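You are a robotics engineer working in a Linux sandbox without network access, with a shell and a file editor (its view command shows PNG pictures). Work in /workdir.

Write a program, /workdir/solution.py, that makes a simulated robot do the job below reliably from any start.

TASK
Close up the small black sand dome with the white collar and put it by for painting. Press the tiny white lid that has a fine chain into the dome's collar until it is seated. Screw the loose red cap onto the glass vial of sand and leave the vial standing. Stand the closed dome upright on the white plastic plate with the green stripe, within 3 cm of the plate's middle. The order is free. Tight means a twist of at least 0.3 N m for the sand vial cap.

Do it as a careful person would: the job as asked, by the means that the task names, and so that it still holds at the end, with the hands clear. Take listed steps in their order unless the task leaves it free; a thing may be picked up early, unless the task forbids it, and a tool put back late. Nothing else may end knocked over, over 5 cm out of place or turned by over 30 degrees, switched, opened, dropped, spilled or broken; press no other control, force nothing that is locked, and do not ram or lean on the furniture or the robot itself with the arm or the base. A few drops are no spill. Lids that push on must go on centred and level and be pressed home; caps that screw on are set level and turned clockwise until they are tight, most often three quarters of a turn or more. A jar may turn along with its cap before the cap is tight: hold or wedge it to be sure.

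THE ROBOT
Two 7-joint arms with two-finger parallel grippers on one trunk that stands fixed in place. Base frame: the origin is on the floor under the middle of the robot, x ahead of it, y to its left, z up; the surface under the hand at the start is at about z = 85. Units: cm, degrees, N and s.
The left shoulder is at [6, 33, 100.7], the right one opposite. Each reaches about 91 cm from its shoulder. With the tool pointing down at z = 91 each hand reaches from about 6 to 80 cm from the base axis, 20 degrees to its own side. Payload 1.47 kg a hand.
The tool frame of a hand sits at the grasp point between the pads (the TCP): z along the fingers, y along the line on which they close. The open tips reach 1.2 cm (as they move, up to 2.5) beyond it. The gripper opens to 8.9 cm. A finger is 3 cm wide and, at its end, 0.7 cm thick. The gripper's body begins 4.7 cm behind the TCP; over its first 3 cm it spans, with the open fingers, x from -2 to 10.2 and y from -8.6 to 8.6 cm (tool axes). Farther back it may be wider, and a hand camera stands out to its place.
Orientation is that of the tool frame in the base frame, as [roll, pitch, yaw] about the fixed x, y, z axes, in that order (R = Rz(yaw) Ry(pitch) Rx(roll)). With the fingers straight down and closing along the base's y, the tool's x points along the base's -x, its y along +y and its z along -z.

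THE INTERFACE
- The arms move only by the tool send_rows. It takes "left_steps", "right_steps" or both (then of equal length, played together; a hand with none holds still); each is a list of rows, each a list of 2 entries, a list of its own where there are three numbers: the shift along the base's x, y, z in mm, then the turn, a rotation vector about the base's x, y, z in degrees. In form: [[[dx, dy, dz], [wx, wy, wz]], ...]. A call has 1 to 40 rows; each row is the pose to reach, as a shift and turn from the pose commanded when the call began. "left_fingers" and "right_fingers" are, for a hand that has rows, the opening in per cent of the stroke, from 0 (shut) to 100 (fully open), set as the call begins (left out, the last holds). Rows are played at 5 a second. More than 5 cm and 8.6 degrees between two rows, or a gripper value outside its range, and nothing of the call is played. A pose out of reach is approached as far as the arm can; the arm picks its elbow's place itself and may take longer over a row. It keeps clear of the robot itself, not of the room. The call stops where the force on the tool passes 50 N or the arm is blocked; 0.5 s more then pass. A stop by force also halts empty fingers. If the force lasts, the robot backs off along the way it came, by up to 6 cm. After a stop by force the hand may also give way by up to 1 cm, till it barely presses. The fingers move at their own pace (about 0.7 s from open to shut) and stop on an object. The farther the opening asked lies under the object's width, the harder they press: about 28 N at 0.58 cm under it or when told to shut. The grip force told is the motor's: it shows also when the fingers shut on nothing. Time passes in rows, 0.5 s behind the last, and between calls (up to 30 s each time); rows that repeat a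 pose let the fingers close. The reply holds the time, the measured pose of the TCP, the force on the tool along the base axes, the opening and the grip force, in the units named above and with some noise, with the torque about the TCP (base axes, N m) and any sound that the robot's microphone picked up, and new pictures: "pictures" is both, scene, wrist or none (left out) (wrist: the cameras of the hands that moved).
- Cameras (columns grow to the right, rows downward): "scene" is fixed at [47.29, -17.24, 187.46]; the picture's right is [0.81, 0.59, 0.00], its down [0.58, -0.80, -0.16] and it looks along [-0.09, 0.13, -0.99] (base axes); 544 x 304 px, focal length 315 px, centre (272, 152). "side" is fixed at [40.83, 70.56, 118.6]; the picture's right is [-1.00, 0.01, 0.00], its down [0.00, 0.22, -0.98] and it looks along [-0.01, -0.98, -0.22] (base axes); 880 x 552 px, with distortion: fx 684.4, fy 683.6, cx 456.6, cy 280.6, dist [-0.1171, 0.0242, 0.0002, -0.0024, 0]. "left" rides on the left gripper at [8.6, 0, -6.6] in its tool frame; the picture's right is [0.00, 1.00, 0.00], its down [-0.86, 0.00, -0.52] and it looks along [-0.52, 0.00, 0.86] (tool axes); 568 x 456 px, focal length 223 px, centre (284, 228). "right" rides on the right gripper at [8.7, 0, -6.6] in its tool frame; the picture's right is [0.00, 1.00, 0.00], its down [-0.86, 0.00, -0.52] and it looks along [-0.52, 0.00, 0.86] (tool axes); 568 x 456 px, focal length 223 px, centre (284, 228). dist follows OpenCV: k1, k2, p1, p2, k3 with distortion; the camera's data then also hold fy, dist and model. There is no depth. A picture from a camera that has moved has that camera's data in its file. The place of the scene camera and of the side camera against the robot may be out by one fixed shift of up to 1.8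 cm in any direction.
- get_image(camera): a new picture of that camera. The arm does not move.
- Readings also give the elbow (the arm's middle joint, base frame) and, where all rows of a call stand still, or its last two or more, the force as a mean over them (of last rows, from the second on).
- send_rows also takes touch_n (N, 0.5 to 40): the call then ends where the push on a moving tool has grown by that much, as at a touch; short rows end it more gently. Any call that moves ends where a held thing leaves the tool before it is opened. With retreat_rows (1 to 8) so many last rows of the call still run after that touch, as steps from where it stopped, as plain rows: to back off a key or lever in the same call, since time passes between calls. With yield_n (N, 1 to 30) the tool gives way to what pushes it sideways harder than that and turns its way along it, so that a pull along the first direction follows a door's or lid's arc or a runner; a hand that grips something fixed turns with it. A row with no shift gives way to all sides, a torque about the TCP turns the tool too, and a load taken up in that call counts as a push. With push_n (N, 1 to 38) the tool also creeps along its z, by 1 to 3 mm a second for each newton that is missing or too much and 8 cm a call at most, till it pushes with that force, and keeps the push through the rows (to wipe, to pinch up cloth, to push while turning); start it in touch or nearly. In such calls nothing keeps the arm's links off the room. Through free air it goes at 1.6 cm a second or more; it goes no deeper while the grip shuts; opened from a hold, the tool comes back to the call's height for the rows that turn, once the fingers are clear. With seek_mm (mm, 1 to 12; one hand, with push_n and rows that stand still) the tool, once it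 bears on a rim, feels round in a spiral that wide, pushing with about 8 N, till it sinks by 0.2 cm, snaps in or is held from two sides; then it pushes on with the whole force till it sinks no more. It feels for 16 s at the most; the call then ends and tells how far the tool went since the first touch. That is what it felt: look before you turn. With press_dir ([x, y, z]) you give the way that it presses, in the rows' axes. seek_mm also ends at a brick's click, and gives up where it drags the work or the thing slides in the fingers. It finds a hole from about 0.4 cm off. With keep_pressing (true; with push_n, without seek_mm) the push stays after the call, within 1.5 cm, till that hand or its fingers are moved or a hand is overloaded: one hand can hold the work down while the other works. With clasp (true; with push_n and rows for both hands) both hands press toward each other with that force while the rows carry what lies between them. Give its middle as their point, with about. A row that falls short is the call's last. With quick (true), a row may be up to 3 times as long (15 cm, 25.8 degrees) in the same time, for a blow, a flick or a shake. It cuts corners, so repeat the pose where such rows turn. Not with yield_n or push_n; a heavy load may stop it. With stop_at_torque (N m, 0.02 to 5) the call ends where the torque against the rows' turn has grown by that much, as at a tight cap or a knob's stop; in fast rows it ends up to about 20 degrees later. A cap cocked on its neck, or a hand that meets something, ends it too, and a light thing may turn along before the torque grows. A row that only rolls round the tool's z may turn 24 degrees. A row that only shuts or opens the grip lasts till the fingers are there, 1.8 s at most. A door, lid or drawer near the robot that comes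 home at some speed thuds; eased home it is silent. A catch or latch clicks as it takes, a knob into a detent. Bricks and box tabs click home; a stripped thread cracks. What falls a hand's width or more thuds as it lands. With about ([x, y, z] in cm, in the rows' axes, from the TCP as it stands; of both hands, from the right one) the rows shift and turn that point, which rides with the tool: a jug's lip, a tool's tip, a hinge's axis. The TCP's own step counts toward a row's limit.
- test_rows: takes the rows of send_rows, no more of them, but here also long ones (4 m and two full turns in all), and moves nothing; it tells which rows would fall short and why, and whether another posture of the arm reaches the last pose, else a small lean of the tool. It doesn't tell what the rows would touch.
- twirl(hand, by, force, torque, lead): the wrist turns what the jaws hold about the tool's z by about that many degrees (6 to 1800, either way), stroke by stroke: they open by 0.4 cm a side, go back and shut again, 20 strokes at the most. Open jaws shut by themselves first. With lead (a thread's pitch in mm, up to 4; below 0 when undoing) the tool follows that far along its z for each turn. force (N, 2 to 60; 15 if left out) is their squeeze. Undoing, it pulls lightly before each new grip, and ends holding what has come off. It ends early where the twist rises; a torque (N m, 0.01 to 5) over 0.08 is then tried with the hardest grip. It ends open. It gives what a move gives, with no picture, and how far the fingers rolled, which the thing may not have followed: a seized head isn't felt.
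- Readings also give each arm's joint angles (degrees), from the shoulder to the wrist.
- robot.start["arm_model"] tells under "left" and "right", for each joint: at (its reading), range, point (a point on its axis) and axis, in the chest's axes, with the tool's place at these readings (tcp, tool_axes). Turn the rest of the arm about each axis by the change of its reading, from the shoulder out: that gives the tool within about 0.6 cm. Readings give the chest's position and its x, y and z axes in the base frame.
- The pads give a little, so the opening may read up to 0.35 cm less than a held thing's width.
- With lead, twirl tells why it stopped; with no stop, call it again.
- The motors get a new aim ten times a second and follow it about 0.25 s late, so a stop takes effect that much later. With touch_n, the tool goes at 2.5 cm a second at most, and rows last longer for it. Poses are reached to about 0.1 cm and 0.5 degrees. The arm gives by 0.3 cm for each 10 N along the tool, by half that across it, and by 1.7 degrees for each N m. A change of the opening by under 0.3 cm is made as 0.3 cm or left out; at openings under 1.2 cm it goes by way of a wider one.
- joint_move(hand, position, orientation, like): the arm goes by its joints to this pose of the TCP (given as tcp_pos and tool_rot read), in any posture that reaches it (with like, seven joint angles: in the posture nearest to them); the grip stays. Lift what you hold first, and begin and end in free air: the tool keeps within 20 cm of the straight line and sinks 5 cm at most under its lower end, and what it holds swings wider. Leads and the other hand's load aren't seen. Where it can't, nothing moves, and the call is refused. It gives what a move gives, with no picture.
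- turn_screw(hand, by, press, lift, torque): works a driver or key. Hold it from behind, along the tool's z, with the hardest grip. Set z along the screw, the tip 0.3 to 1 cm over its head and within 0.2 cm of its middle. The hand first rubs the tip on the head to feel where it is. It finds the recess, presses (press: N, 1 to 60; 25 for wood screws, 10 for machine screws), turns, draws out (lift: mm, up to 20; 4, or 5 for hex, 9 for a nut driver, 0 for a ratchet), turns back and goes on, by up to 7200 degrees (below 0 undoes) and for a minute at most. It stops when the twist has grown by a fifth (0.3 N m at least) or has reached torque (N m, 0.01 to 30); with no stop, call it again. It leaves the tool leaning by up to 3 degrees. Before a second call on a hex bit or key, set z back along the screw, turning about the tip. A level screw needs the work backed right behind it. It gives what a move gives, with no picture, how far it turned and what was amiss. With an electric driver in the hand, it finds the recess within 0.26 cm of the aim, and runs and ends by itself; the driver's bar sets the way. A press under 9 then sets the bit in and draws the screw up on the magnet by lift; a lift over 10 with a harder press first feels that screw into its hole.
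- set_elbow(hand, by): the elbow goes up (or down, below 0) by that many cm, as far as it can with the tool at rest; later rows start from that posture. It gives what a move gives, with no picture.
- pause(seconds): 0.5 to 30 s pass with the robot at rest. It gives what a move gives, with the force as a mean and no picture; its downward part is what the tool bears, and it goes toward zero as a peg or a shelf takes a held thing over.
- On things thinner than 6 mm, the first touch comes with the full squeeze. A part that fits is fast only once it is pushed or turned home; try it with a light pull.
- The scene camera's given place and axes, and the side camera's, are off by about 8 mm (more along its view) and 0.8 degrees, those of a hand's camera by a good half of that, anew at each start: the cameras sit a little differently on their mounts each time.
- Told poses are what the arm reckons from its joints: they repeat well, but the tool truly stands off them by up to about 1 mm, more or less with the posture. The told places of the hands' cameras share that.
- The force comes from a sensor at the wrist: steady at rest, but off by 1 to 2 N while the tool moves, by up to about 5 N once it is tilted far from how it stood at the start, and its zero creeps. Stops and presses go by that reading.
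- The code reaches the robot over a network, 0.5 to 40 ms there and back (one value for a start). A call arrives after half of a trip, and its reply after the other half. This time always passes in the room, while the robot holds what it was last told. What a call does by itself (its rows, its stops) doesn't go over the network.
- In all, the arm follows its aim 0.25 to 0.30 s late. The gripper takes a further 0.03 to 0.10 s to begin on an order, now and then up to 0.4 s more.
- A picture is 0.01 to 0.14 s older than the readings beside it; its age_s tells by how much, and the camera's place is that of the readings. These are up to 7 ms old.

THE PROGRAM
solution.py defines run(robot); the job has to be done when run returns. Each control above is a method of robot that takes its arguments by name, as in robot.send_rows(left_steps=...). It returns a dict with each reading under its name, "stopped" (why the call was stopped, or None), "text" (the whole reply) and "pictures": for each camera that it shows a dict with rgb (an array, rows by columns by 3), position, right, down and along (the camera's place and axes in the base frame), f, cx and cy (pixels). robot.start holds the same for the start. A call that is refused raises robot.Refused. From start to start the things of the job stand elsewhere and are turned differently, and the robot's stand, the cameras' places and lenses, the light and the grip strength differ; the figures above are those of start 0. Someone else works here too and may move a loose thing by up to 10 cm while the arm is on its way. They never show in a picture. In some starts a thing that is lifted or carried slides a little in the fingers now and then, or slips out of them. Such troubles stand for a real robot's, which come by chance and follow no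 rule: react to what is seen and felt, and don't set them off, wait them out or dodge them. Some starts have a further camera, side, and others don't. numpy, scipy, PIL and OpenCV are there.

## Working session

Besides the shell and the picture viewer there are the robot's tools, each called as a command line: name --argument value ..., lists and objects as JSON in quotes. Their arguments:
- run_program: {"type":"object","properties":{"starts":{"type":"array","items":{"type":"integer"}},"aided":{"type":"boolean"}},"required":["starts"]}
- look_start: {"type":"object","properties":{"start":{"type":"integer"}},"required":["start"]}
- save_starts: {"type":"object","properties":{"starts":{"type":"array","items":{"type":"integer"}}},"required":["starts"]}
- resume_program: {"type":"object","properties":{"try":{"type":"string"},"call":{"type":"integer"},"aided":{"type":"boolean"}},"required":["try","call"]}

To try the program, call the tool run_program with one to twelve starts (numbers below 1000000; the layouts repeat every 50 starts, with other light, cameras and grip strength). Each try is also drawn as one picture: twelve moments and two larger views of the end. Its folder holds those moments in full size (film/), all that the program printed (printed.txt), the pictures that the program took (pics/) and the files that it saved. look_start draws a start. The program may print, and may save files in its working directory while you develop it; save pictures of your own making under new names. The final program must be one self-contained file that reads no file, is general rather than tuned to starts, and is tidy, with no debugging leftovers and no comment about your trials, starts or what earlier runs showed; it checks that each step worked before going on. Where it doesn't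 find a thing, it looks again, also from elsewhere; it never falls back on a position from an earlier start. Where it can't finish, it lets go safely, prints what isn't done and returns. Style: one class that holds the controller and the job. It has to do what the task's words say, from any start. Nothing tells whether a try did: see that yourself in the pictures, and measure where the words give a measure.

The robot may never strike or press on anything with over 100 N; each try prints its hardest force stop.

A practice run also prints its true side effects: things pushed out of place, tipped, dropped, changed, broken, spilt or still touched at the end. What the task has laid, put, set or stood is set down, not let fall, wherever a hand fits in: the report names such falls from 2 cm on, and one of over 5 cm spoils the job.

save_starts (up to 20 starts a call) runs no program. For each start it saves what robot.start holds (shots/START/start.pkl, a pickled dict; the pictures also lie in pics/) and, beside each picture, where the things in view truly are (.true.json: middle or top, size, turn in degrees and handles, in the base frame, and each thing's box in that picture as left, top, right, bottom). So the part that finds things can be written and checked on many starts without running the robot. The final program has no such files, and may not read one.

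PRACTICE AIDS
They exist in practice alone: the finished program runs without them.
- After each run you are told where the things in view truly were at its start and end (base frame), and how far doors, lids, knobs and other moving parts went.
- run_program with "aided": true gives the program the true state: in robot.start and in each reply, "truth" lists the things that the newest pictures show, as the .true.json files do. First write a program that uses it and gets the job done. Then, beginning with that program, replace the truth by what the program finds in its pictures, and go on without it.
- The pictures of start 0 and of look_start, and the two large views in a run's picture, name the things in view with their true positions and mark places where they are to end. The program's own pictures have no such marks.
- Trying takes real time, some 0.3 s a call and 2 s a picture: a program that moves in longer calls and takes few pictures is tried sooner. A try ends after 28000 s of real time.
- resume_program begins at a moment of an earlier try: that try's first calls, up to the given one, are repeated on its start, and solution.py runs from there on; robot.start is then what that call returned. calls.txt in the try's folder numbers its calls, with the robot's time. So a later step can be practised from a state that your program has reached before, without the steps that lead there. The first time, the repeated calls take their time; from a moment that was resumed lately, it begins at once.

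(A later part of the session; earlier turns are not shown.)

```bash
cd /workdir && cat dev/mk.sh && dev/mk.sh final && wc -l solution.py && awk 'length>120' solution.py | wc -l && python3 -m pyflakes solution.py; sed -n 1,330p solution.py
```

```text
#!/bin/bash
# mk.sh [experiment file]  -> solution.py with dev wrapper ; mk.sh final -> clean
cd /workdir
if [ "$1" = final ]; then cat src/*.py > solution.py; else cat src/*.py dev/wrap.py $1 > solution.py; fi
python -m py_compile solution.py && python -m pyflakes solution.py 2>/dev/null | head; wc -l solution.py
1351 solution.py
1351 solution.py
0
"""Close the sand dome, cap the sand vial and stand the dome on the plate."""
import contextlib
import itertools
from collections import namedtuple
from types import SimpleNamespace

import cv2
import numpy as np
from scipy import ndimage
from scipy.optimize import least_squares
from scipy.spatial.transform import Rotation

UP = np.array([0.0, 0.0, 1.0])
SIDE = {"left": 1, "right": -1}
OTHER = {"left": "right", "right": "left"}
STROKE = 8.89
CELL, RISE = 0.2, 0.4
AREA = (np.array([20.0, -54.0]), np.array([90.0, 58.0]))
# Where the left hand looks over the bench from, as x, y, yaw and lean; the right hand mirrors it.
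SURVEY = [(46, 24, 10, 0), (62, 26, 70, -25), (60, 10, 30, 10), (52, 16, 150, -10), (44, 2, 100, -25)]

# Turned shapes as (height along the axis, radius), in cm.
LID = np.array([(-0.66, 0.56), (0.0, 0.74), (0.25, 0.61), (0.39, 0.32)])
COLLAR = np.array([(0.0, 0.95)])
BORE = np.array([(0.0, 0.6)])
BODY = np.array([(-4.25, 2.2), (-2.0, 2.15), (-1.1, 1.8), (-0.4, 1.2)])
CAP = np.array([(-0.55, 1.45), (0.5, 1.45)])
VIAL = np.array([(0.1, 1.38), (5.0, 1.38), (6.6, 1.15)])
PLATE = np.array([12.0, 8.4])

# lies: the ways a thing may rest, as the shape to fit, its stuff, the height of its origin and its tilt;
# merit: the least fit that is believed; hang: how far it reaches below its origin when carried;
# depth: how far the finger tips go past its origin.
Thing = namedtuple("Thing", "lies merit width height hang depth")
THINGS = {
    "dome": Thing([(COLLAR, "white", 4.35, 0), (COLLAR, "white", 4.75, 0)], 0.12, 4.3, 4.9, 4.35, 3.3),
    "vial": Thing([(VIAL, None, 0, 0), (CAP + [6.6, 0], "red", 0, 0)], 0.08, 2.8, 7.4, 0, -4.0),
    "cap": Thing([(CAP, "red", 0.55, 0), (CAP, "red", 1.45, 90)], 0.12, 2.9, 1.2, 1.5, 0.42),
    "lid": Thing([(LID, "white", -0.55, 76), (LID, "white", -0.35, 145)], 0.12, 1.4, 1.5, 3.7, 0.6),
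    "plate": Thing([], 0.3, 0, 0, 0, 0)}
# The height and the yaws of the tool for a close look, where more than a plain one is needed.
SCANS = {"dome": (9.5, (40, 120, 200, 280)), "lid": (12, (40, 105, 170, 235))}
CHAIN = 3.2  # from the lid's flange to the middle of the bar at the chain's end
PLUG = 0.68  # from the lid's flange to its lower face
LID_YAW = 280  # of the left tool while the right camera watches the lid
# Two ways for the bar through the collar: along the bar in half lengths, height, and cm a row.
THREADING = [[(-0.95, 1, 0.3), (-0.95, 0.1, 0.15), (0.65, 0.1, 0.06), (0, -0.5, 0.08), (0, -2, 0.15)],
             [(-0.75, 1, 0.3), (-0.75, 0.22, 0.15), (0.5, 0.22, 0.05), (0, -0.5, 0.08), (0, -2, 0.15)]]
# The way of the lid's low edge into the collar: ahead of its middle, height, tilt in degrees, and the most push.
ENTRY = [(0.42, 0.5, 20, 0), (0.42, 0.15, 20, 1.5), (0.42, 0.05, 20, 1.5), (0.42, -0.04, 20, 1.5),
         (0.6, -0.12, 20, 3.5), (1.0, -0.17, 20, 3.5), (1.05, -0.19, 10, 3.5), (1.1, -0.21, 0, 2.2), (1.1, -0.27, 0, 3)]
PITCH = 0.4
TWIST = 0.38
HINDRANCE = 10


def unit(v):
    return np.asarray(v, float) / np.linalg.norm(v, axis=-1, keepdims=True)


def heading(yaw, tilt=90.0):
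    """The direction with this bearing, so many degrees off the vertical."""
    yaw, tilt = np.radians(np.broadcast_arrays(yaw, tilt))
    return np.stack([np.cos(yaw) * np.sin(tilt), np.sin(yaw) * np.sin(tilt), np.cos(tilt)], axis=-1)


def attitude(angles):
    """Tool axes for (yaw, lean, roll). At zero the fingers point down, with the camera toward the robot."""
    yaw, lean, roll = angles
    return Rotation.from_euler("ZYX", [yaw, -lean, roll], degrees=True).as_matrix() * [-1, 1, -1]


def tip_reach(gap):
    """How far the finger tips stand beyond the TCP."""
    return np.sqrt(5.5 ** 2 - ((gap - 1.8) / 2) ** 2) - 3


def gripper_boxes(gap):
    """The gripper as boxes (x, y and z ranges) in the tool frame."""
    inner, tip = gap / 2, tip_reach(gap)
    finger = [(-1.5, 1.5, inner, inner + 0.7, tip - 3.8, tip),
              (-0.8, 0.8, inner + 0.7, inner + 1.35, tip - 4.5, tip - 1),
              (-1.4, 1.4, inner + 0.3, inner + 1.8, tip - 6.5, tip - 3.8)]
    finger += [(-0.7, 0.7, inner + 1.5 + 0.9 * k, inner + 2.4 + 0.9 * k, tip - 6.3 - 0.5 * k, tip - 4.9 - 0.5 * k)
               for k in range(4)]
    mirrored = [(x0, x1, -y1, -y0, z0, z1) for x0, x1, y0, y1, z0, z1 in finger]
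    body = [(-2.3, 2.3, -5.1, 5.1, -8, -4.6), (-3.7, 3.7, -5, 5, -17, -8),
            (-5.6, -3.3, -1.7, 1.7, -12, -8.3), (7.4, 11, -1.3, 1.3, -10, -5.8), (-4.8, 4.8, -4.8, 4.8, -29, -17)]
    return np.array(finger + mirrored + body).reshape(-1, 3, 2)


class Job:
    class Setback(Exception):
        """A step did not go as planned."""

    def __init__(self, robot):
        self.robot, self.state = robot, robot.start
        self.random = np.random.default_rng(0)
        self.aim = {hand: (None, np.zeros(3)) for hand in SIDE}
        self.mount = {hand: np.zeros(6) for hand in SIDE}
        self.matches = {hand: [] for hand in SIDE}
        self.overview = {hand: [] for hand in SIDE}
        self.held = {hand: None for hand in SIDE}
        self.table, self.rim, self.fumbles = 85.0, None, 0
        self.relief = np.zeros(self.cell(AREA[1]), np.float32)
        self.places, self.views, self.chosen, self.misses, self.tried = {}, [], [], [], []
        self.threaded = self.seated = self.tight = self.upset = False
        self.sound, self.sides = "", itertools.cycle((100, 340, 220))
        self.map_room()
        for hand in SIDE:
            self.aim_here(hand)

    # ---- the arms ----

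    def pose(self, hand):
        return (np.array(self.state[hand + "_tcp_pos"], float),
                Rotation.from_euler("xyz", self.state[hand + "_tool_rot"], degrees=True).as_matrix())

    def gap(self, hand):
        return self.state[hand + "_finger_gap"]

    def aim_here(self, hand):
        place, axes = self.pose(hand)
        angles = Rotation.from_matrix(axes * [-1, 1, -1]).as_euler("ZYX", degrees=True) * [1, -1, 1]
        angles[0] += 360 * np.round((self.aim[hand][1][0] - angles[0]) / 360)
        self.aim[hand] = place, angles

    @staticmethod
    def line(start, goal, step=4.0, turn=8.0):
        """Poses (place and angles in one) that lead straight from start to goal."""
        count = int(max(np.linalg.norm(goal[:3] - start[:3]) / step, np.linalg.norm(goal[3:] - start[3:]) / turn)) + 1
        return np.linspace(start, goal, count + 1)[1:]

    def follow(self, hand, way, gap=None, hold=1, **options):
        """Go along poses. Returns whether a touch or twist that was asked for ended the move."""
        way = np.vstack([way] + [way[-1]] * hold)
        if gap is not None:
            options[hand + "_fingers"] = float(np.clip(100 * gap / STROKE, 0, 100))
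        most = 20 if np.ptp(way[:, 3:], axis=0).sum() > 150 else 40
        for part in np.split(way, range(most, len(way), most)):
            base, back = self.aim[hand][0], attitude(self.aim[hand][1]).T
            rows = [[(10 * (pose[:3] - base)).tolist(),
                     Rotation.from_matrix(attitude(pose[3:]) @ back).as_rotvec(degrees=True).tolist()] for pose in part]
            self.state = self.robot.send_rows(**{hand + "_steps": rows}, **options)
            self.aim[hand] = part[-1, :3], part[-1, 3:]
            stopped, self.sound = self.state["stopped"], self.state.get("heard") or self.sound
            if stopped:
                self.aim_here(hand)
                if "left the tool" in stopped or not options.keys() & {"touch_n", "stop_at_torque"}:
                    raise self.Setback(stopped)
                return True
        place, axes = self.pose(hand)
        twist = Rotation.from_matrix(axes @ attitude(way[-1, 3:]).T).magnitude()
        if np.linalg.norm(place - way[-1, :3]) > 1.2 or twist > 0.1:
            self.aim_here(hand)
            raise self.Setback(f"the {hand} hand fell short")
        return False

    def move(self, hand, place=None, angles=None, step=4.0, turn=8.0, spot=(0, 0, 0), **options):
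        """Bring a spot of the tool frame straight to a place, while the tool turns to these angles."""
        start = np.concatenate(self.aim[hand])
        start[:3] += attitude(start[3:]) @ spot
        goal = np.concatenate([start[:3] if place is None else place, start[3:] if angles is None else angles])
        way = self.line(start, goal, step, turn)
        way[:, :3] -= [attitude(pose[3:]) @ spot for pose in way]
        return self.follow(hand, way, **options)

    def shift(self, hand, by, **options):
        return self.move(hand, self.aim[hand][0] + by, **options)

    def fingers(self, hand, gap):
        self.move(hand, gap=gap, hold=4)

    def holds(self, hand, name):
        width = THINGS[name].width
        return self.state[hand + "_finger_force"] > 3 and 0.85 * width < self.gap(hand) < width + 0.2

    @staticmethod
    def span(hand, place, angles):
        """The way from the shoulder to the wrist."""
        return place - 24.7 * attitude(angles)[:, 2] - [6, 33 * SIDE[hand], 100.7]

    def spare_reach(self, hand, place, angles):
        span, along = self.span(hand, place, angles), attitude(angles)[:, 2]
        return 62.5 - np.hypot(np.linalg.norm(np.cross(span, along)) - 7.6, span @ along)

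    def ease(self, hand, place, height=5):
        """The reach that a hand has to spare over a place on the bench, with its fingers down."""
        return self.spare_reach(hand, np.append(place[:2], self.table + height), np.zeros(3))

    def reaches(self, hand, place, angles):
        return (self.spare_reach(hand, place, angles) > 0 and np.linalg.norm(self.span(hand, place, angles)) > 24
                and 20 <= angles[0] * SIDE[hand] <= 290)

    @staticmethod
    def inward(hand, place):
        """The bearing from a place to the arm's shoulder, counted as for the left arm."""
        return np.degrees(np.arctan2(33 - SIDE[hand] * place[1], 6 - place[0])) % 360

    def straighten(self, hand, place, angles):
        """Go by the joints to the usual posture, with the elbow over the line from the shoulder to the hand."""
        inward = self.inward(hand, place)
        like = [180 - inward, 10, 0, 100, 0, 90, np.clip(SIDE[hand] * angles[0] - inward, -170, 170)]
        with contextlib.suppress(self.robot.Refused):
            self.state = self.robot.joint_move(
                hand=hand, position=place.tolist(), like=[float(angle) for angle in like],
                orientation=Rotation.from_matrix(attitude(angles)).as_euler("xyz", degrees=True).tolist())
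            self.aim[hand] = place, angles
            if self.state["stopped"]:
                self.aim_here(hand)

    def unwind(self, hand):
        """Free an arm whose wrist has flipped or that has run into the end of a joint."""
        joints, (place, angles) = np.array(self.state[hand + "_joint angles"]), self.aim[hand]
        if joints[5] < 0 or abs(joints[::2]).max() > 170:
            eased = angles - [30 * np.sign(joints[6]) * SIDE[hand], 0, 0]
            with contextlib.suppress(self.Setback):
                self.move(hand, np.append(place[:2], self.table + 27), eased)
            self.straighten(hand, *self.rest(hand))

    def rest(self, hand):
        return np.array([32, 40 * SIDE[hand], self.table + 28]), np.array([90.0 * SIDE[hand], 0, 0])

    def park(self, hand):
        place, angles = self.rest(hand)
        if np.linalg.norm(self.aim[hand][0] - place) > 1:
            self.travel(hand, place, angles)
            joints = self.state[hand + "_joint angles"]
            if abs(joints[2]) > 25 or joints[5] < 0:
                self.straighten(hand, place, angles)

    # ---- pictures and the cameras' mounts ----

    def look(self, hand):
        return self.take_in(hand, self.robot.get_image(camera=hand)["pictures"][hand])

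    def take_in(self, hand, picture):
        u, _, v = np.linalg.svd(np.column_stack([picture["right"], picture["down"], picture["along"]]))
        view = SimpleNamespace(
            hand=hand, log=np.log(np.float32(picture["rgb"]) + 12), told=(np.array(picture["position"], float), u @ v),
            lens=np.array([[picture["f"], 0, picture["cx"] - 0.5], [0, picture["f"], picture["cy"] - 0.5], [0, 0, 1]]),
            tool=self.pose(hand), gap=self.gap(hand), drift=0)
        view.grey = view.log.mean(2)
        view.free = self.free_pixels(view)
        return view

    def free_pixels(self, view, margin=4):
        """Where the gripper does not hide the scene."""
        mask = np.ones(view.grey.shape, np.uint8)
        place, axes = view.tool
        for box in gripper_boxes(view.gap)[:14]:
            corners = np.array(list(itertools.product(*box))) @ axes.T + place
            cv2.fillConvexPoly(mask, cv2.convexHull(self.project(view, corners).round().astype(np.int32)), 0)
        mask[int(len(mask) * 0.86):] = 0
        return cv2.erode(mask, None, iterations=margin if self.mount[view.hand].any() else 20)

    def camera(self, view, mount=None):
        """The camera's place and axes, corrected for how it sits on its mount."""
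        mount = self.mount[view.hand] if mount is None else mount
        place, axes = view.told
        return place + view.drift + axes @ mount[:3], axes @ Rotation.from_rotvec(mount[3:6]).as_matrix()

    def project(self, view, points):
        place, axes = self.camera(view)
        seen = (np.asarray(points) - place) @ (view.lens @ axes.T).T
        return seen[..., :2] / np.maximum(seen[..., 2:], 0.5)

    def plane(self, view, z):
        """The homography from (x, y) on the level plane at z to the view's pixels."""
        place, axes = self.camera(view)
        return view.lens @ axes.T @ np.column_stack([[1, 0, 0], [0, 1, 0], z * UP - place])

    def flatten(self, view, image, z, grid, outside=0, how=cv2.INTER_LINEAR):
        """An image of the view, drawn onto a grid (corner, cell, shape) on the level plane at z."""
        (x, y), cell, shape = grid
        onto = self.plane(view, z) @ [[0, cell, x], [cell, 0, y], [0, 0, 1]]
        flat = cv2.warpPerspective(image, onto, shape[::-1], flags=how | cv2.WARP_INVERSE_MAP,
                                   borderValue=[outside] * 4)
        depth = np.add.outer(onto[2, 1] * np.arange(shape[0]), onto[2, 0] * np.arange(shape[1])) + onto[2, 2]
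        flat[depth < 1] = outside
        return flat

    @staticmethod
    def grain(grey, size=2.0):
        """The fine texture of an image, with its contrast evened out."""
        fine = grey - cv2.GaussianBlur(grey, (0, 0), size)
        return fine / np.sqrt(cv2.GaussianBlur(fine * fine, (0, 0), size * 1.5) + 0.004 ** 2)

    def match_table(self, one, two, coarse):
        """Rays, in each camera's axes, to the same patches of the table top."""
        places = [self.camera(view)[0] for view in (one, two)]
        cell = coarse * (max(places[0][2], places[1][2]) - self.table) / one.lens[0, 0]
        size = int(520 / coarse)
        corner = (places[0] + places[1])[:2] / 2 - cell * size / 2
        grid, flats, shared = (corner, cell, (size, size)), [], 1
        for view, place in zip((one, two), places):
            blur = 0.8 * cell * view.lens[0, 0] / (place[2] - self.table)
            flat = self.flatten(view, cv2.GaussianBlur(view.grey, (0, 0), blur), self.table, grid)
            flats.append(np.uint8(np.clip(128 + 45 * self.grain(flat, 3.0), 0, 255)))
            shared = shared & self.flatten(view, view.free, self.table, grid)
        spots = np.argwhere(cv2.erode(shared, np.ones((25, 25), np.uint8))[::10, ::10])[:, ::-1].astype(np.float32) * 10
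        if len(spots) < 10:
            return None
        ahead = cv2.calcOpticalFlowPyrLK(*flats, spots, None, winSize=(25, 25), maxLevel=1)[0]
        back, _, error = cv2.calcOpticalFlowPyrLK(*flats[::-1], ahead, None, winSize=(25, 25), maxLevel=1)
        good = (np.linalg.norm(back - spots, axis=1) < 0.3) & (error[:, 0] < 32)
        rays = []
        for view, found in ((one, spots), (two, ahead)):
            place, axes = self.camera(view)
            points = np.column_stack([corner + found[good, ::-1] * cell, np.full(good.sum(), self.table)])
            rays.append((points - place) @ axes)
        return *(SimpleNamespace(told=view.told, drift=0) for view in (one, two)), *rays, cell

    def fit_mount(self, hand, matches):
        """Fit a camera's mount, and the table's height till a touch has told it, so that matched rays meet."""
        def misses(values):
            found = [values[:6] / [3, 3, 3, 0.03, 0.03, 0.03]]
            for one, two, rays1, rays2, cell in matches:
                spots = []
                for view, rays in ((one, rays1), (two, rays2)):
                    place, axes = self.camera(view, values)
                    rays = rays @ axes.T
                    spots.append(place + rays * ((self.table + values[6:].sum() - place[2]) / rays[:, 2:]))
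                found.append((spots[0] - spots[1])[:, :2].ravel() / cell)
            return np.concatenate(found)

        values = self.mount[hand] if self.rim else np.append(self.mount[hand], 0)
        for scale in (1, 0.25):
            values = least_squares(misses, values, loss="cauchy", f_scale=scale,
                                   x_scale=[1, 1, 1, 0.03, 0.03, 0.03, 1][:len(values)]).x
python3.13: No module named pyflakes
```

```bash
cd /workdir && sed -n 330,720p solution.py
```

```text
                                   x_scale=[1, 1, 1, 0.03, 0.03, 0.03, 1][:len(values)]).x
        self.mount[hand], self.table = values[:6], self.table + values[6:].sum()

    def calibrate(self, views, rounds=(1,)):
        """Improve one hand's camera mount with the table top as these views show it, from coarse to fine."""
        hand = views[0].hand
        for coarse in rounds:
            matches = [self.match_table(one, two, coarse) for one, two in itertools.combinations(views, 2)]
            matches = self.matches[hand] + [match for match in matches if match]
            self.fit_mount(hand, matches)
        self.matches[hand] = matches
        for view in views:
            view.free = self.free_pixels(view)

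    # ---- the relief of the table ----

    def sweep(self, views, deep):
        """Give each view the height of what its pixels show, by trying level planes against the other views."""
        rows, columns = views[0].grey.shape
        marks, nearness = [], np.append(np.arange(0.995, 1.09, 0.005), 1.09 * 1.012 ** np.arange(75))
        if deep:
            nearness = np.append(np.arange(0.26, 0.97, 0.02), nearness)
        for view in views:
            soft = cv2.GaussianBlur(view.log, (0, 0), 0.7)
            grey = soft.mean(2)
            marks.append(np.dstack([0.5 * self.grain(grey), 2 * (grey - np.median(grey[view.free > 0])),
                                    4 * (soft[..., 0] - soft[..., 2]), 9 * (1 - view.free)]).astype(np.float32))
        for view, own in zip(views, marks):
            room = self.camera(view)[0][2] - self.table
            levels = self.table + room * (1 - 1 / nearness)
            best, view.heights = np.full((2, rows, columns), 1.3, np.float32)
            view.heights[:] = np.nan
            for z in levels:
                first, second = np.full((2, rows, columns), 3, np.float32)
                back = np.linalg.inv(self.plane(view, z))
                for other, theirs in zip(views, marks):
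                    if other is not view:
                        moved = cv2.warpPerspective(theirs, self.plane(other, z) @ back, (columns, rows),
                                                    flags=cv2.INTER_LINEAR | cv2.WARP_INVERSE_MAP, borderValue=[9] * 4)
                        cost = cv2.blur(np.minimum(cv2.transform(cv2.absdiff(moved, own), np.ones((1, 4))), 2), (7, 7))
                        first, second = np.minimum(first, cost), np.minimum(second, np.maximum(first, cost))
                cost = (first + second) / 2 + 0.04 * (z > self.table + 1.8) + 0.02 * (z < self.table - 0.5)
                better = (cost < best) & (view.free > 0)
                best[better], view.heights[better] = cost[better], z
            view.heights = cv2.medianBlur(np.nan_to_num(view.heights), 5)
            view.heights[view.heights == 0] = np.nan

    def fuse(self, views, low, high, growth):
        """Redraw the relief between two corners, wherever enough swept views see it; it may rise by so much."""
        first, last = (np.clip(self.cell(corner), 0, self.relief.shape) for corner in (low, high))
        window = np.s_[first[0]:last[0], first[1]:last[1]]
        grid = (AREA[0] + first * CELL, CELL, tuple(last - first))
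        relief, sure = np.zeros(grid[2], np.float32), np.zeros(grid[2], bool)
        ceiling = ndimage.maximum_filter(self.relief[window], 5) + growth
        for height in np.arange(0, 19, 0.15):
            z = self.table + height
            below = z - np.array([self.flatten(view, view.heights, z, grid, np.nan, cv2.INTER_NEAREST)
                                  for view in views])
            slack = 0.2 + 0.03 * height
            hits, free = (abs(below) < slack).sum(0), (below > slack).sum(0)
            solid = (hits >= 2 + (height > 12)) & (hits > 2 * free) & ((free == 0) | (height < 6) | (hits >= 4))
            solid &= height < ceiling
            relief[solid] = height - np.where(abs(below) < slack, below, 0).sum(0)[solid] / hits[solid]
            sure |= solid
        self.relief[window][sure] = relief[sure]

    @staticmethod
    def cell(point):
        return np.round((np.asarray(point)[..., :2] - AREA[0]) / CELL).astype(int)

    def round_about(self, name, margin):
        """The cells that a thing covers where it was last seen."""
        spots = AREA[0] + np.stack(np.indices(self.relief.shape), axis=-1) * CELL
        return np.linalg.norm(spots - self.places[name][:2], axis=2) < THINGS[name].width / 2 + margin

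    def note(self, name, pose):
        """Keep where a thing is now, and clear the relief where it was."""
        if name in self.places:
            self.relief[self.round_about(name, 0.7)] = 0
        self.places[name] = pose
        self.map_room()

    def map_room(self, without=(), floor=0.0):
        """Work out, level by level, how far each cell is from whatever stands there, but for some things."""
        relief = cv2.morphologyEx(self.relief, cv2.MORPH_OPEN, np.ones((2, 2), np.uint8))
        relief = cv2.morphologyEx(relief, cv2.MORPH_CLOSE, np.ones((5, 5), np.uint8))
        patches, _ = ndimage.label(relief > 1.5)
        relief[(patches > 0) & (np.bincount(patches.ravel())[patches] < 45)] = 0
        for name in self.places:
            relief[self.round_about(name, 0.7)] = 0
        for name in self.places.keys() - set(without) - {held.name for held in self.held.values() if held}:
            relief = np.maximum(relief, self.round_about(name, 0.1) * THINGS[name].height)
        self.room = []
        for height in np.arange(0, 22, RISE):
            solid = np.uint8(relief > max(height - RISE, floor + 0.4))
            self.room.append(np.minimum(cv2.distanceTransform(1 - solid, cv2.DIST_L2, 5), 50)
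                             - cv2.distanceTransform(solid, cv2.DIST_L2, 3).clip(0, 50))
        self.room = np.array(self.room) * np.float32(CELL)

    @staticmethod
    def skin(boxes):
        """Points over the faces of boxes."""
        points = []
        for box in boxes:
            pitch = 0.35 if np.ptp(box, axis=1).prod() < 25 else 0.9
            block = np.stack(np.meshgrid(*[np.linspace(*span, int(np.ptp(span) / pitch) + 2) for span in box]), axis=-1)
            face = np.ones(block.shape[:3], bool)
            face[1:-1, 1:-1, 1:-1] = False
            points.append(block[face])
        return np.vstack(points)

    def leeway(self, points):
        """How far each point is, sideways, from the nearest obstacle."""
        index = np.column_stack([(points[:, 2] - self.table) / RISE, (points[:, :2] - AREA[0]) / CELL])
        return ndimage.map_coordinates(self.room, index.T, order=1, mode="nearest")

    def clearance(self, hand, skin, place, angles):
        """The least leeway of the gripper and of the underside of what it holds."""
        points, held = skin @ attitude(angles).T, self.held[hand]
        if held:
            thing = THINGS[held.name]
            under = heading(np.arange(0, 360, 20)) * thing.width / 2 - thing.hang * UP
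            points = np.vstack([points, attitude(angles) @ held.spot + under])
        return self.leeway(points + place).min()

    def choose(self, hand, gap, options, way=UP):
        """Of grasps (place, angles, cost) that are come at from this way, the best in reach, with its whole cost."""
        skin, rated = self.skin(gripper_boxes(gap)), []
        for place, angles, cost in options:
            if self.reaches(hand, place, angles):
                axes = attitude(angles)
                back = -unit(axes[:, 2] * [1, 1, 0]) if way is None else way
                leeway = np.min([self.leeway(skin @ axes.T + place + back * far) for far in (0, 1, 2.5, 5)], axis=0)
                cost += (np.clip(0.6 - leeway, 0, 1.2) ** 2).sum()
                cost += 12 * sum(np.linalg.norm(place - at) < 2 and abs(angles - how).max() < 4
                                 for at, how in self.misses)
                rated.append((place, angles, cost))
        place, angles, cost = min(rated, key=lambda option: option[2], default=(None, None, np.inf))
        self.chosen = [(place, angles)] if rated else []
        return place, angles, cost

    def route(self, hand, start, goal, z, bend, step):
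        """Poses up to z, across and down. The tool swings round only while it hangs down, and stays in reach."""
        ends = [np.concatenate([end[:2], [max(end[2], z)], end[3:]]) for end in (start, goal)]
        between = [part * ends[1] + (1 - part) * ends[0] for part in (0.3, 0.7)]
        for pose, end in zip(between, ends):
            pose[:3] += bend * heading(np.degrees(np.arctan2(*(goal - start)[1::-1])) + 90)
            if abs(goal[3] - start[3]) > 65:
                pose[3:] = end[3], *np.clip(end[4:], -20, 20)
        corners = [start, ends[0], *between, ends[1], goal]
        way = np.vstack([self.line(*pair, step) for pair in itertools.pairwise(corners)])
        for pose in way[:-1]:
            too_far = max(0, -self.spare_reach(hand, pose[:3], pose[3:]))
            pose[:3] += too_far * heading(SIDE[hand] * self.inward(hand, pose))
        return way

    def travel(self, hand, place, angles, gap=None):
        """Go to a pose through free air, no higher than need be; a load goes round things rather than over them."""
        gap, bends, step = (None, (0, 6, -6, 12, -12), 2.0) if self.held[hand] else (gap, (0,), 3.5)
        skin = self.skin(gripper_boxes(max(self.gap(hand), gap or 0)))
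        start, goal = np.concatenate(self.aim[hand]), np.concatenate([place, angles])
        for z, bend in itertools.product(np.arange(min(start[2], goal[2], self.table + 28), self.table + 29), bends):
            level = [pose for pose in self.route(hand, start, goal, z, bend, 1.5) if pose[2] > z - 0.01]
            room = [self.clearance(hand, skin, pose[:3] - UP, pose[3:]) for pose in level]
            if min(room) > min(1.5, room[0] - 0.1, room[-1] - 0.1) > 0 and (not bend or np.min(level, axis=0)[0] > 33):
                break
        else:
            bend = 0
        self.follow(hand, self.route(hand, start, goal, z, bend, step), gap)
        if abs(self.state[hand + "_joint angles"][2]) > 40:
            self.state = self.robot.set_elbow(hand=hand, by=25)

    # ---- finding the things ----

    def likeness(self, view, stuff):
        """How much each pixel looks like this stuff, from 0 to 1."""
        def ramp(values, no, yes):
            return np.clip((values - no) / (yes - no), 0, 1)

        if stuff == "plate or dome":
            return np.max([self.likeness(view, part) for part in ("white", "green", "black")], axis=0)
        red, green, blue = cv2.split(view.log)
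        wood = (view.free > 0) & (red - blue > 0.3)
        warm, light = red - blue - np.median((red - blue)[wood]) + 0.58, view.grey - np.median(view.grey[wood])
        if stuff == "black":
            return ramp(light, -0.5, -1.3)
        if stuff == "red":
            return ramp(red - green, 0.3, 0.65)
        if stuff == "green":
            return ramp(green - red, 0.0, 0.08) * ramp(green - blue, 0.08, 0.2)
        if stuff == "wood":
            return ramp(abs(warm - 0.58), 0.25, 0.12) * ramp(abs(light), 0.5, 0.25)
        white = ramp(abs(warm), 0.5, 0.15) * ramp(light, -0.7, -0.1)
        if stuff == "white":
            return white
        if stuff == "small white":
            height = np.nan_to_num(view.heights) - np.float32(self.table)
            return white * ramp(height, 0.7, 1.1) * ramp(height, 2.6, 2.1)
        around = [cv2.medianBlur(np.uint8(np.clip(image * 80 + 128, 0, 255)), 71) / np.float32(80) - 1.6
                  for image in (light, warm)]
        return (ramp(np.maximum((around[0] - light) / 0.3, (around[1] - warm) / 0.15), 0.15, 1)
                * ramp(light, -1.3, -0.9) * ramp(warm, 0.1, 0.25) * ramp(red - green, 0.45, 0.3))

    def section(self, views, stuff, height):
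        """How much the views agree that this stuff fills each cell at this height."""
        grid = (AREA[0], CELL, self.relief.shape)
        seen = np.sort([self.flatten(view, np.where(view.free, self.likeness(view, stuff), np.float32(np.nan)),
                                     self.table + height, grid, np.nan) for view in views], axis=0)
        count = (~np.isnan(seen)).sum(0)
        half = np.maximum((count + 1) // 2, 1)
        lower = np.where(np.arange(len(views))[:, None, None] < half, seen, 0).sum(0) / half
        return np.float32(np.where(count >= 2, lower, 0))

    @staticmethod
    def band(image, inner, outer):
        """The mean over a ring round each cell."""
        reach = np.arange(-int(outer / CELL), int(outer / CELL) + 1) * CELL
        radius = np.hypot(*np.meshgrid(reach, reach))
        ring = np.float32((radius >= inner) & (radius <= outer))
        return cv2.filter2D(image, -1, ring / ring.sum())

    @staticmethod
    def oblong(image):
        """How much the image stands out, round each cell, in the shape of the plate."""
        spots = (np.stack(np.indices((85, 85)), axis=-1) - 42) * CELL
        found = []
        for angle in range(0, 180, 6):
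            beyond = (abs(spots @ heading([angle, angle + 90])[:, :2].T) - PLATE / 2).max(2)
            inside, outside = np.float32(beyond < 0), np.float32((beyond > 0) & (beyond < 1))
            found.append(cv2.filter2D(image, -1, inside / inside.sum() - outside / outside.sum()))
        return np.max(found, axis=0)

    def spot(self, views, name):
        """Places where the thing may be, with their merit, the best first."""
        def blob(stuff, height, inner, outer):
            cut = self.section(views, stuff, height)
            return self.band(cut, 0, inner) - self.band(cut, outer, outer * 1.4)

        if name == "dome":
            collar = self.band(self.section(views, "white", 4.4), 0.6, 0.9)
            merit = 1.5 * np.minimum(blob("black", 2.0, 2.0, 2.9), collar)
        elif name == "cap":
            merit = blob("red", 0.8, 1.2, 1.9)
        elif name == "vial":
            sand = sum(blob("sand", height, 1.3, 2.0) for height in (1, 3, 5)) / 3
            merit = np.maximum(sand, blob("red", 6.9, 1.2, 1.9))
        elif name == "plate":
            stripe = self.band(self.section(views, "green", 0.4), 0, 5)
            merit = self.oblong(self.section(views, "plate or dome", 0.4)) * np.minimum(0.4 + 40 * stripe, 1)
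        else:
            merit = np.maximum(blob("small white", 1.0, 0.5, 1.1), blob("small white", 1.4, 0.5, 1.1))
        peaks = np.argwhere((merit == ndimage.maximum_filter(merit, 15)) & (merit > 0.15))
        return sorted(((merit[tuple(peak)], AREA[0] + peak * CELL) for peak in peaks), key=lambda found: -found[0])

    # ---- fitting shapes to the pictures ----

    @staticmethod
    def sample(image, pixels):
        pixels = np.float32(pixels).reshape(len(pixels), -1, 2)
        return cv2.remap(image, pixels[..., 0], pixels[..., 1], cv2.INTER_LINEAR)

    def outline(self, view, shape, centres, axes):
        """For each pose of a turned shape, points round its outline in the view, and their normals."""
        one = unit(np.cross(axes, [0.31, 0.23, 0.11]))
        turn = heading(np.arange(0, 360, 15))[:, :2]
        rim = np.einsum("tk,knd->ntd", turn, np.array([one, np.cross(axes, one)]))
        rims = np.concatenate([(centres + axes * height)[:, None] + rim * radius for height, radius in shape], axis=1)
        pixels = self.project(view, rims)
        middle = pixels.mean(1, keepdims=True)
        ways = heading(np.arange(0, 360, 7.5))[:, :2]
        reach = ((pixels - middle) @ ways.T).max(1)[:, None] / np.maximum(ways @ ways.T, 1e-3)
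        return middle + reach.min(2)[..., None] * ways, ways[reach.argmin(2)]

    def judge(self, views, shape, stuff):
        """A function that tells, for each view, how well poses (x, y, z, bearing, tilt) fit the edges in it."""
        images = []
        for view in views:
            red, _, blue = cv2.split(view.log)
            colour = view.log[..., 0] - view.log[..., 1] if stuff == "red" else red - blue
            like = np.ones_like(red) if stuff is None else self.likeness(view, stuff)
            layers = np.dstack([view.grey, 1.5 * colour, like, np.float32(view.free)])
            images.append(cv2.GaussianBlur(layers, (0, 0), 0.6))

        def merits(poses):
            found = []
            for view, image in zip(views, images):
                rim, normals = self.outline(view, shape, poses[:, :3], heading(poses[:, 3], poses[:, 4]))
                near, far, inside = (self.sample(image, pixels) for pixels in
                                     (rim - 0.8 * normals, rim + 0.8 * normals, rim - 2.0 * normals))
                edge = np.sqrt(np.linalg.norm(near[..., :2] - far[..., :2], axis=2) + 0.02) - 0.15
                found.append((edge * inside[..., 2] * far[..., 3] - 0.15 * (1 - inside[..., 2])).mean(1))
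            return np.array(found)

        return merits

    def climb(self, merits, guess, spread, leash=0):
        """The best pose near a guess, by random search, with its merit. The leash is the cost of straying."""
        kept, merit = np.empty((0, len(guess))), np.empty(0)
        for k in range(22):
            seeds = kept[self.random.integers(len(kept), size=80)] if k else np.tile(guess, (240, 1))
            tries = seeds + self.random.normal(size=seeds.shape) * spread * 0.84 ** k
            kept = np.vstack([kept, tries])
            merit = np.append(merit, merits(tries).mean(0) - ((tries - guess) ** 2 * leash).sum(1))
            best = np.argsort(-merit)[:12]
            kept, merit = kept[best], merit[best]
        return kept.mean(0), merit[0]

    # ---- locating ----

    def survey(self, hand):
        """Look over one half of the bench from above."""
        self.park(OTHER[hand])
        views = []
        for x, y, yaw, lean in SURVEY:
            place = np.array([x, y * SIDE[hand], self.table + 24])
            self.travel(hand, place, np.array([yaw * SIDE[hand], lean, 0.0]), STROKE)
            views.append(self.look(hand))
        if not self.matches[hand]:
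            self.calibrate(views, rounds=(4, 2, 1))
        self.sweep(views, deep=True)
        self.overview[hand] = views
        self.fuse(self.overview["left"] + self.overview["right"], *AREA, 20)
        self.map_room()

    def scan(self, hand, spot, height, yaws, gap=STROKE):
        """Pictures from above a spot, from several sides."""
        skin, views = self.skin(gripper_boxes(gap)), []
        yaws = SIDE[hand] * np.array(yaws, float)
        for yaw in yaws[::1 if abs(yaws[0] - self.aim[hand][1][0]) < abs(yaws[-1] - self.aim[hand][1][0]) else -1]:
            place, angles = np.append(spot[:2], self.table + height) + 3 * heading(yaw), np.array([yaw, 0, 0])
            while self.spare_reach(hand, place, angles) < 0:
                place = place + heading(SIDE[hand] * self.inward(hand, place))
            while place[2] < self.table + 24 and self.clearance(hand, skin, place - UP, angles) < 1:
                place = place + UP
            self.travel(hand, place, angles, gap)
            views.append(self.look(hand))
        self.views = views
        return views

    def fit(self, views, name, spot):
        """The pose (x, y, z, bearing, tilt) of a thing that the views show near a spot, with its merit."""
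        if name == "plate":
            return np.append(spot, self.table + 0.4), 1
        pixels = [self.project(view, [[*spot, self.table + 1]]) for view in views]
        views = [view for view, pixel in zip(views, pixels) if self.sample(view.free, pixel)[0, 0]][:4] or views
        found, base = [], self.table
        if name == "lid":
            base += ndimage.median_filter(self.relief, 3)[tuple(self.cell(spot))]
        for shape, stuff, height, tilt in THINGS[name].lies:
            merits, spread = self.judge(views, shape, stuff), np.array([0.22, 0.22, 0.1, 30 * (tilt > 0), 0])
            for bearing in range(0, 360, 90) if tilt else [0]:
                guess = np.array([*spot, base + height, bearing, tilt])
                found.append(self.climb(merits, guess, spread, [0, 0, 0.25, 0, 0]))
        return max(found, key=lambda fitted: fitted[1])

    def shows(self, point, stuff):
        """Whether the last close views show this stuff round a point."""
        ring = point + 0.25 * heading(np.arange(0, 360, 30))
        seen = [self.sample(self.likeness(view, stuff), self.project(view, ring)) for view in self.views]
        return np.median(seen) > 0.5

    def find(self, views, name, near=(6, 0), within=80):
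        """Poses that the thing may have, as far as these views tell, with their merit, the best first."""
        found = []
        for merit, spot in [found for found in self.spot(views, name) if np.linalg.norm(found[1] - near) < within][:5]:
            pose, shaped = self.fit(views, name, spot)
            found.append((merit * shaped, pose))
        return sorted(found, key=lambda rated: -rated[0])

    def has_chain(self, views, lid):
        """Whether a chain or its bar lies beside the lid."""
        merits, guess = self.bar_judge(views), lid[:3] - 1.5 * heading(lid[3]) * (lid[4] > 30) - 0.5 * UP
        return any(self.climb(merits, np.append(guess, [bearing, 90]), np.array([1, 1, 0.05, 30, 0]),
                              [0.01, 0.01, 1, 0, 0])[1] > 0.08 for bearing in range(0, 180, 30))

    def orient_cap(self, cap):
        """The cap's pose with its axis toward the closed face. The open face shows by the shadow inside it."""
        if cap[4]:
            wrong = "cap" in self.places and heading(*cap[3:]) @ heading(*self.places["cap"][3:]) < 0
        else:
            ring = cap[:3] + 0.55 * UP + 1.05 * heading(np.arange(0, 360, 15))
            shading = [np.ptp(self.sample(view.log, self.project(view, ring))[..., 0]) for view in self.views]
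            wrong = np.median(shading) > 0.4
        return np.append(cap[:3], [cap[3] + 180, 180 - cap[4]]) if wrong else cap

    def inspect(self, hand, name, spot):
        """Look for a thing closely round a spot. Returns its pose, or None."""
        for _ in range(3):
            views = self.scan(hand, spot, *SCANS.get(name, (12, (50, 130, 210))))
            if len(self.matches[hand]) < 40:
                self.calibrate(views)
```

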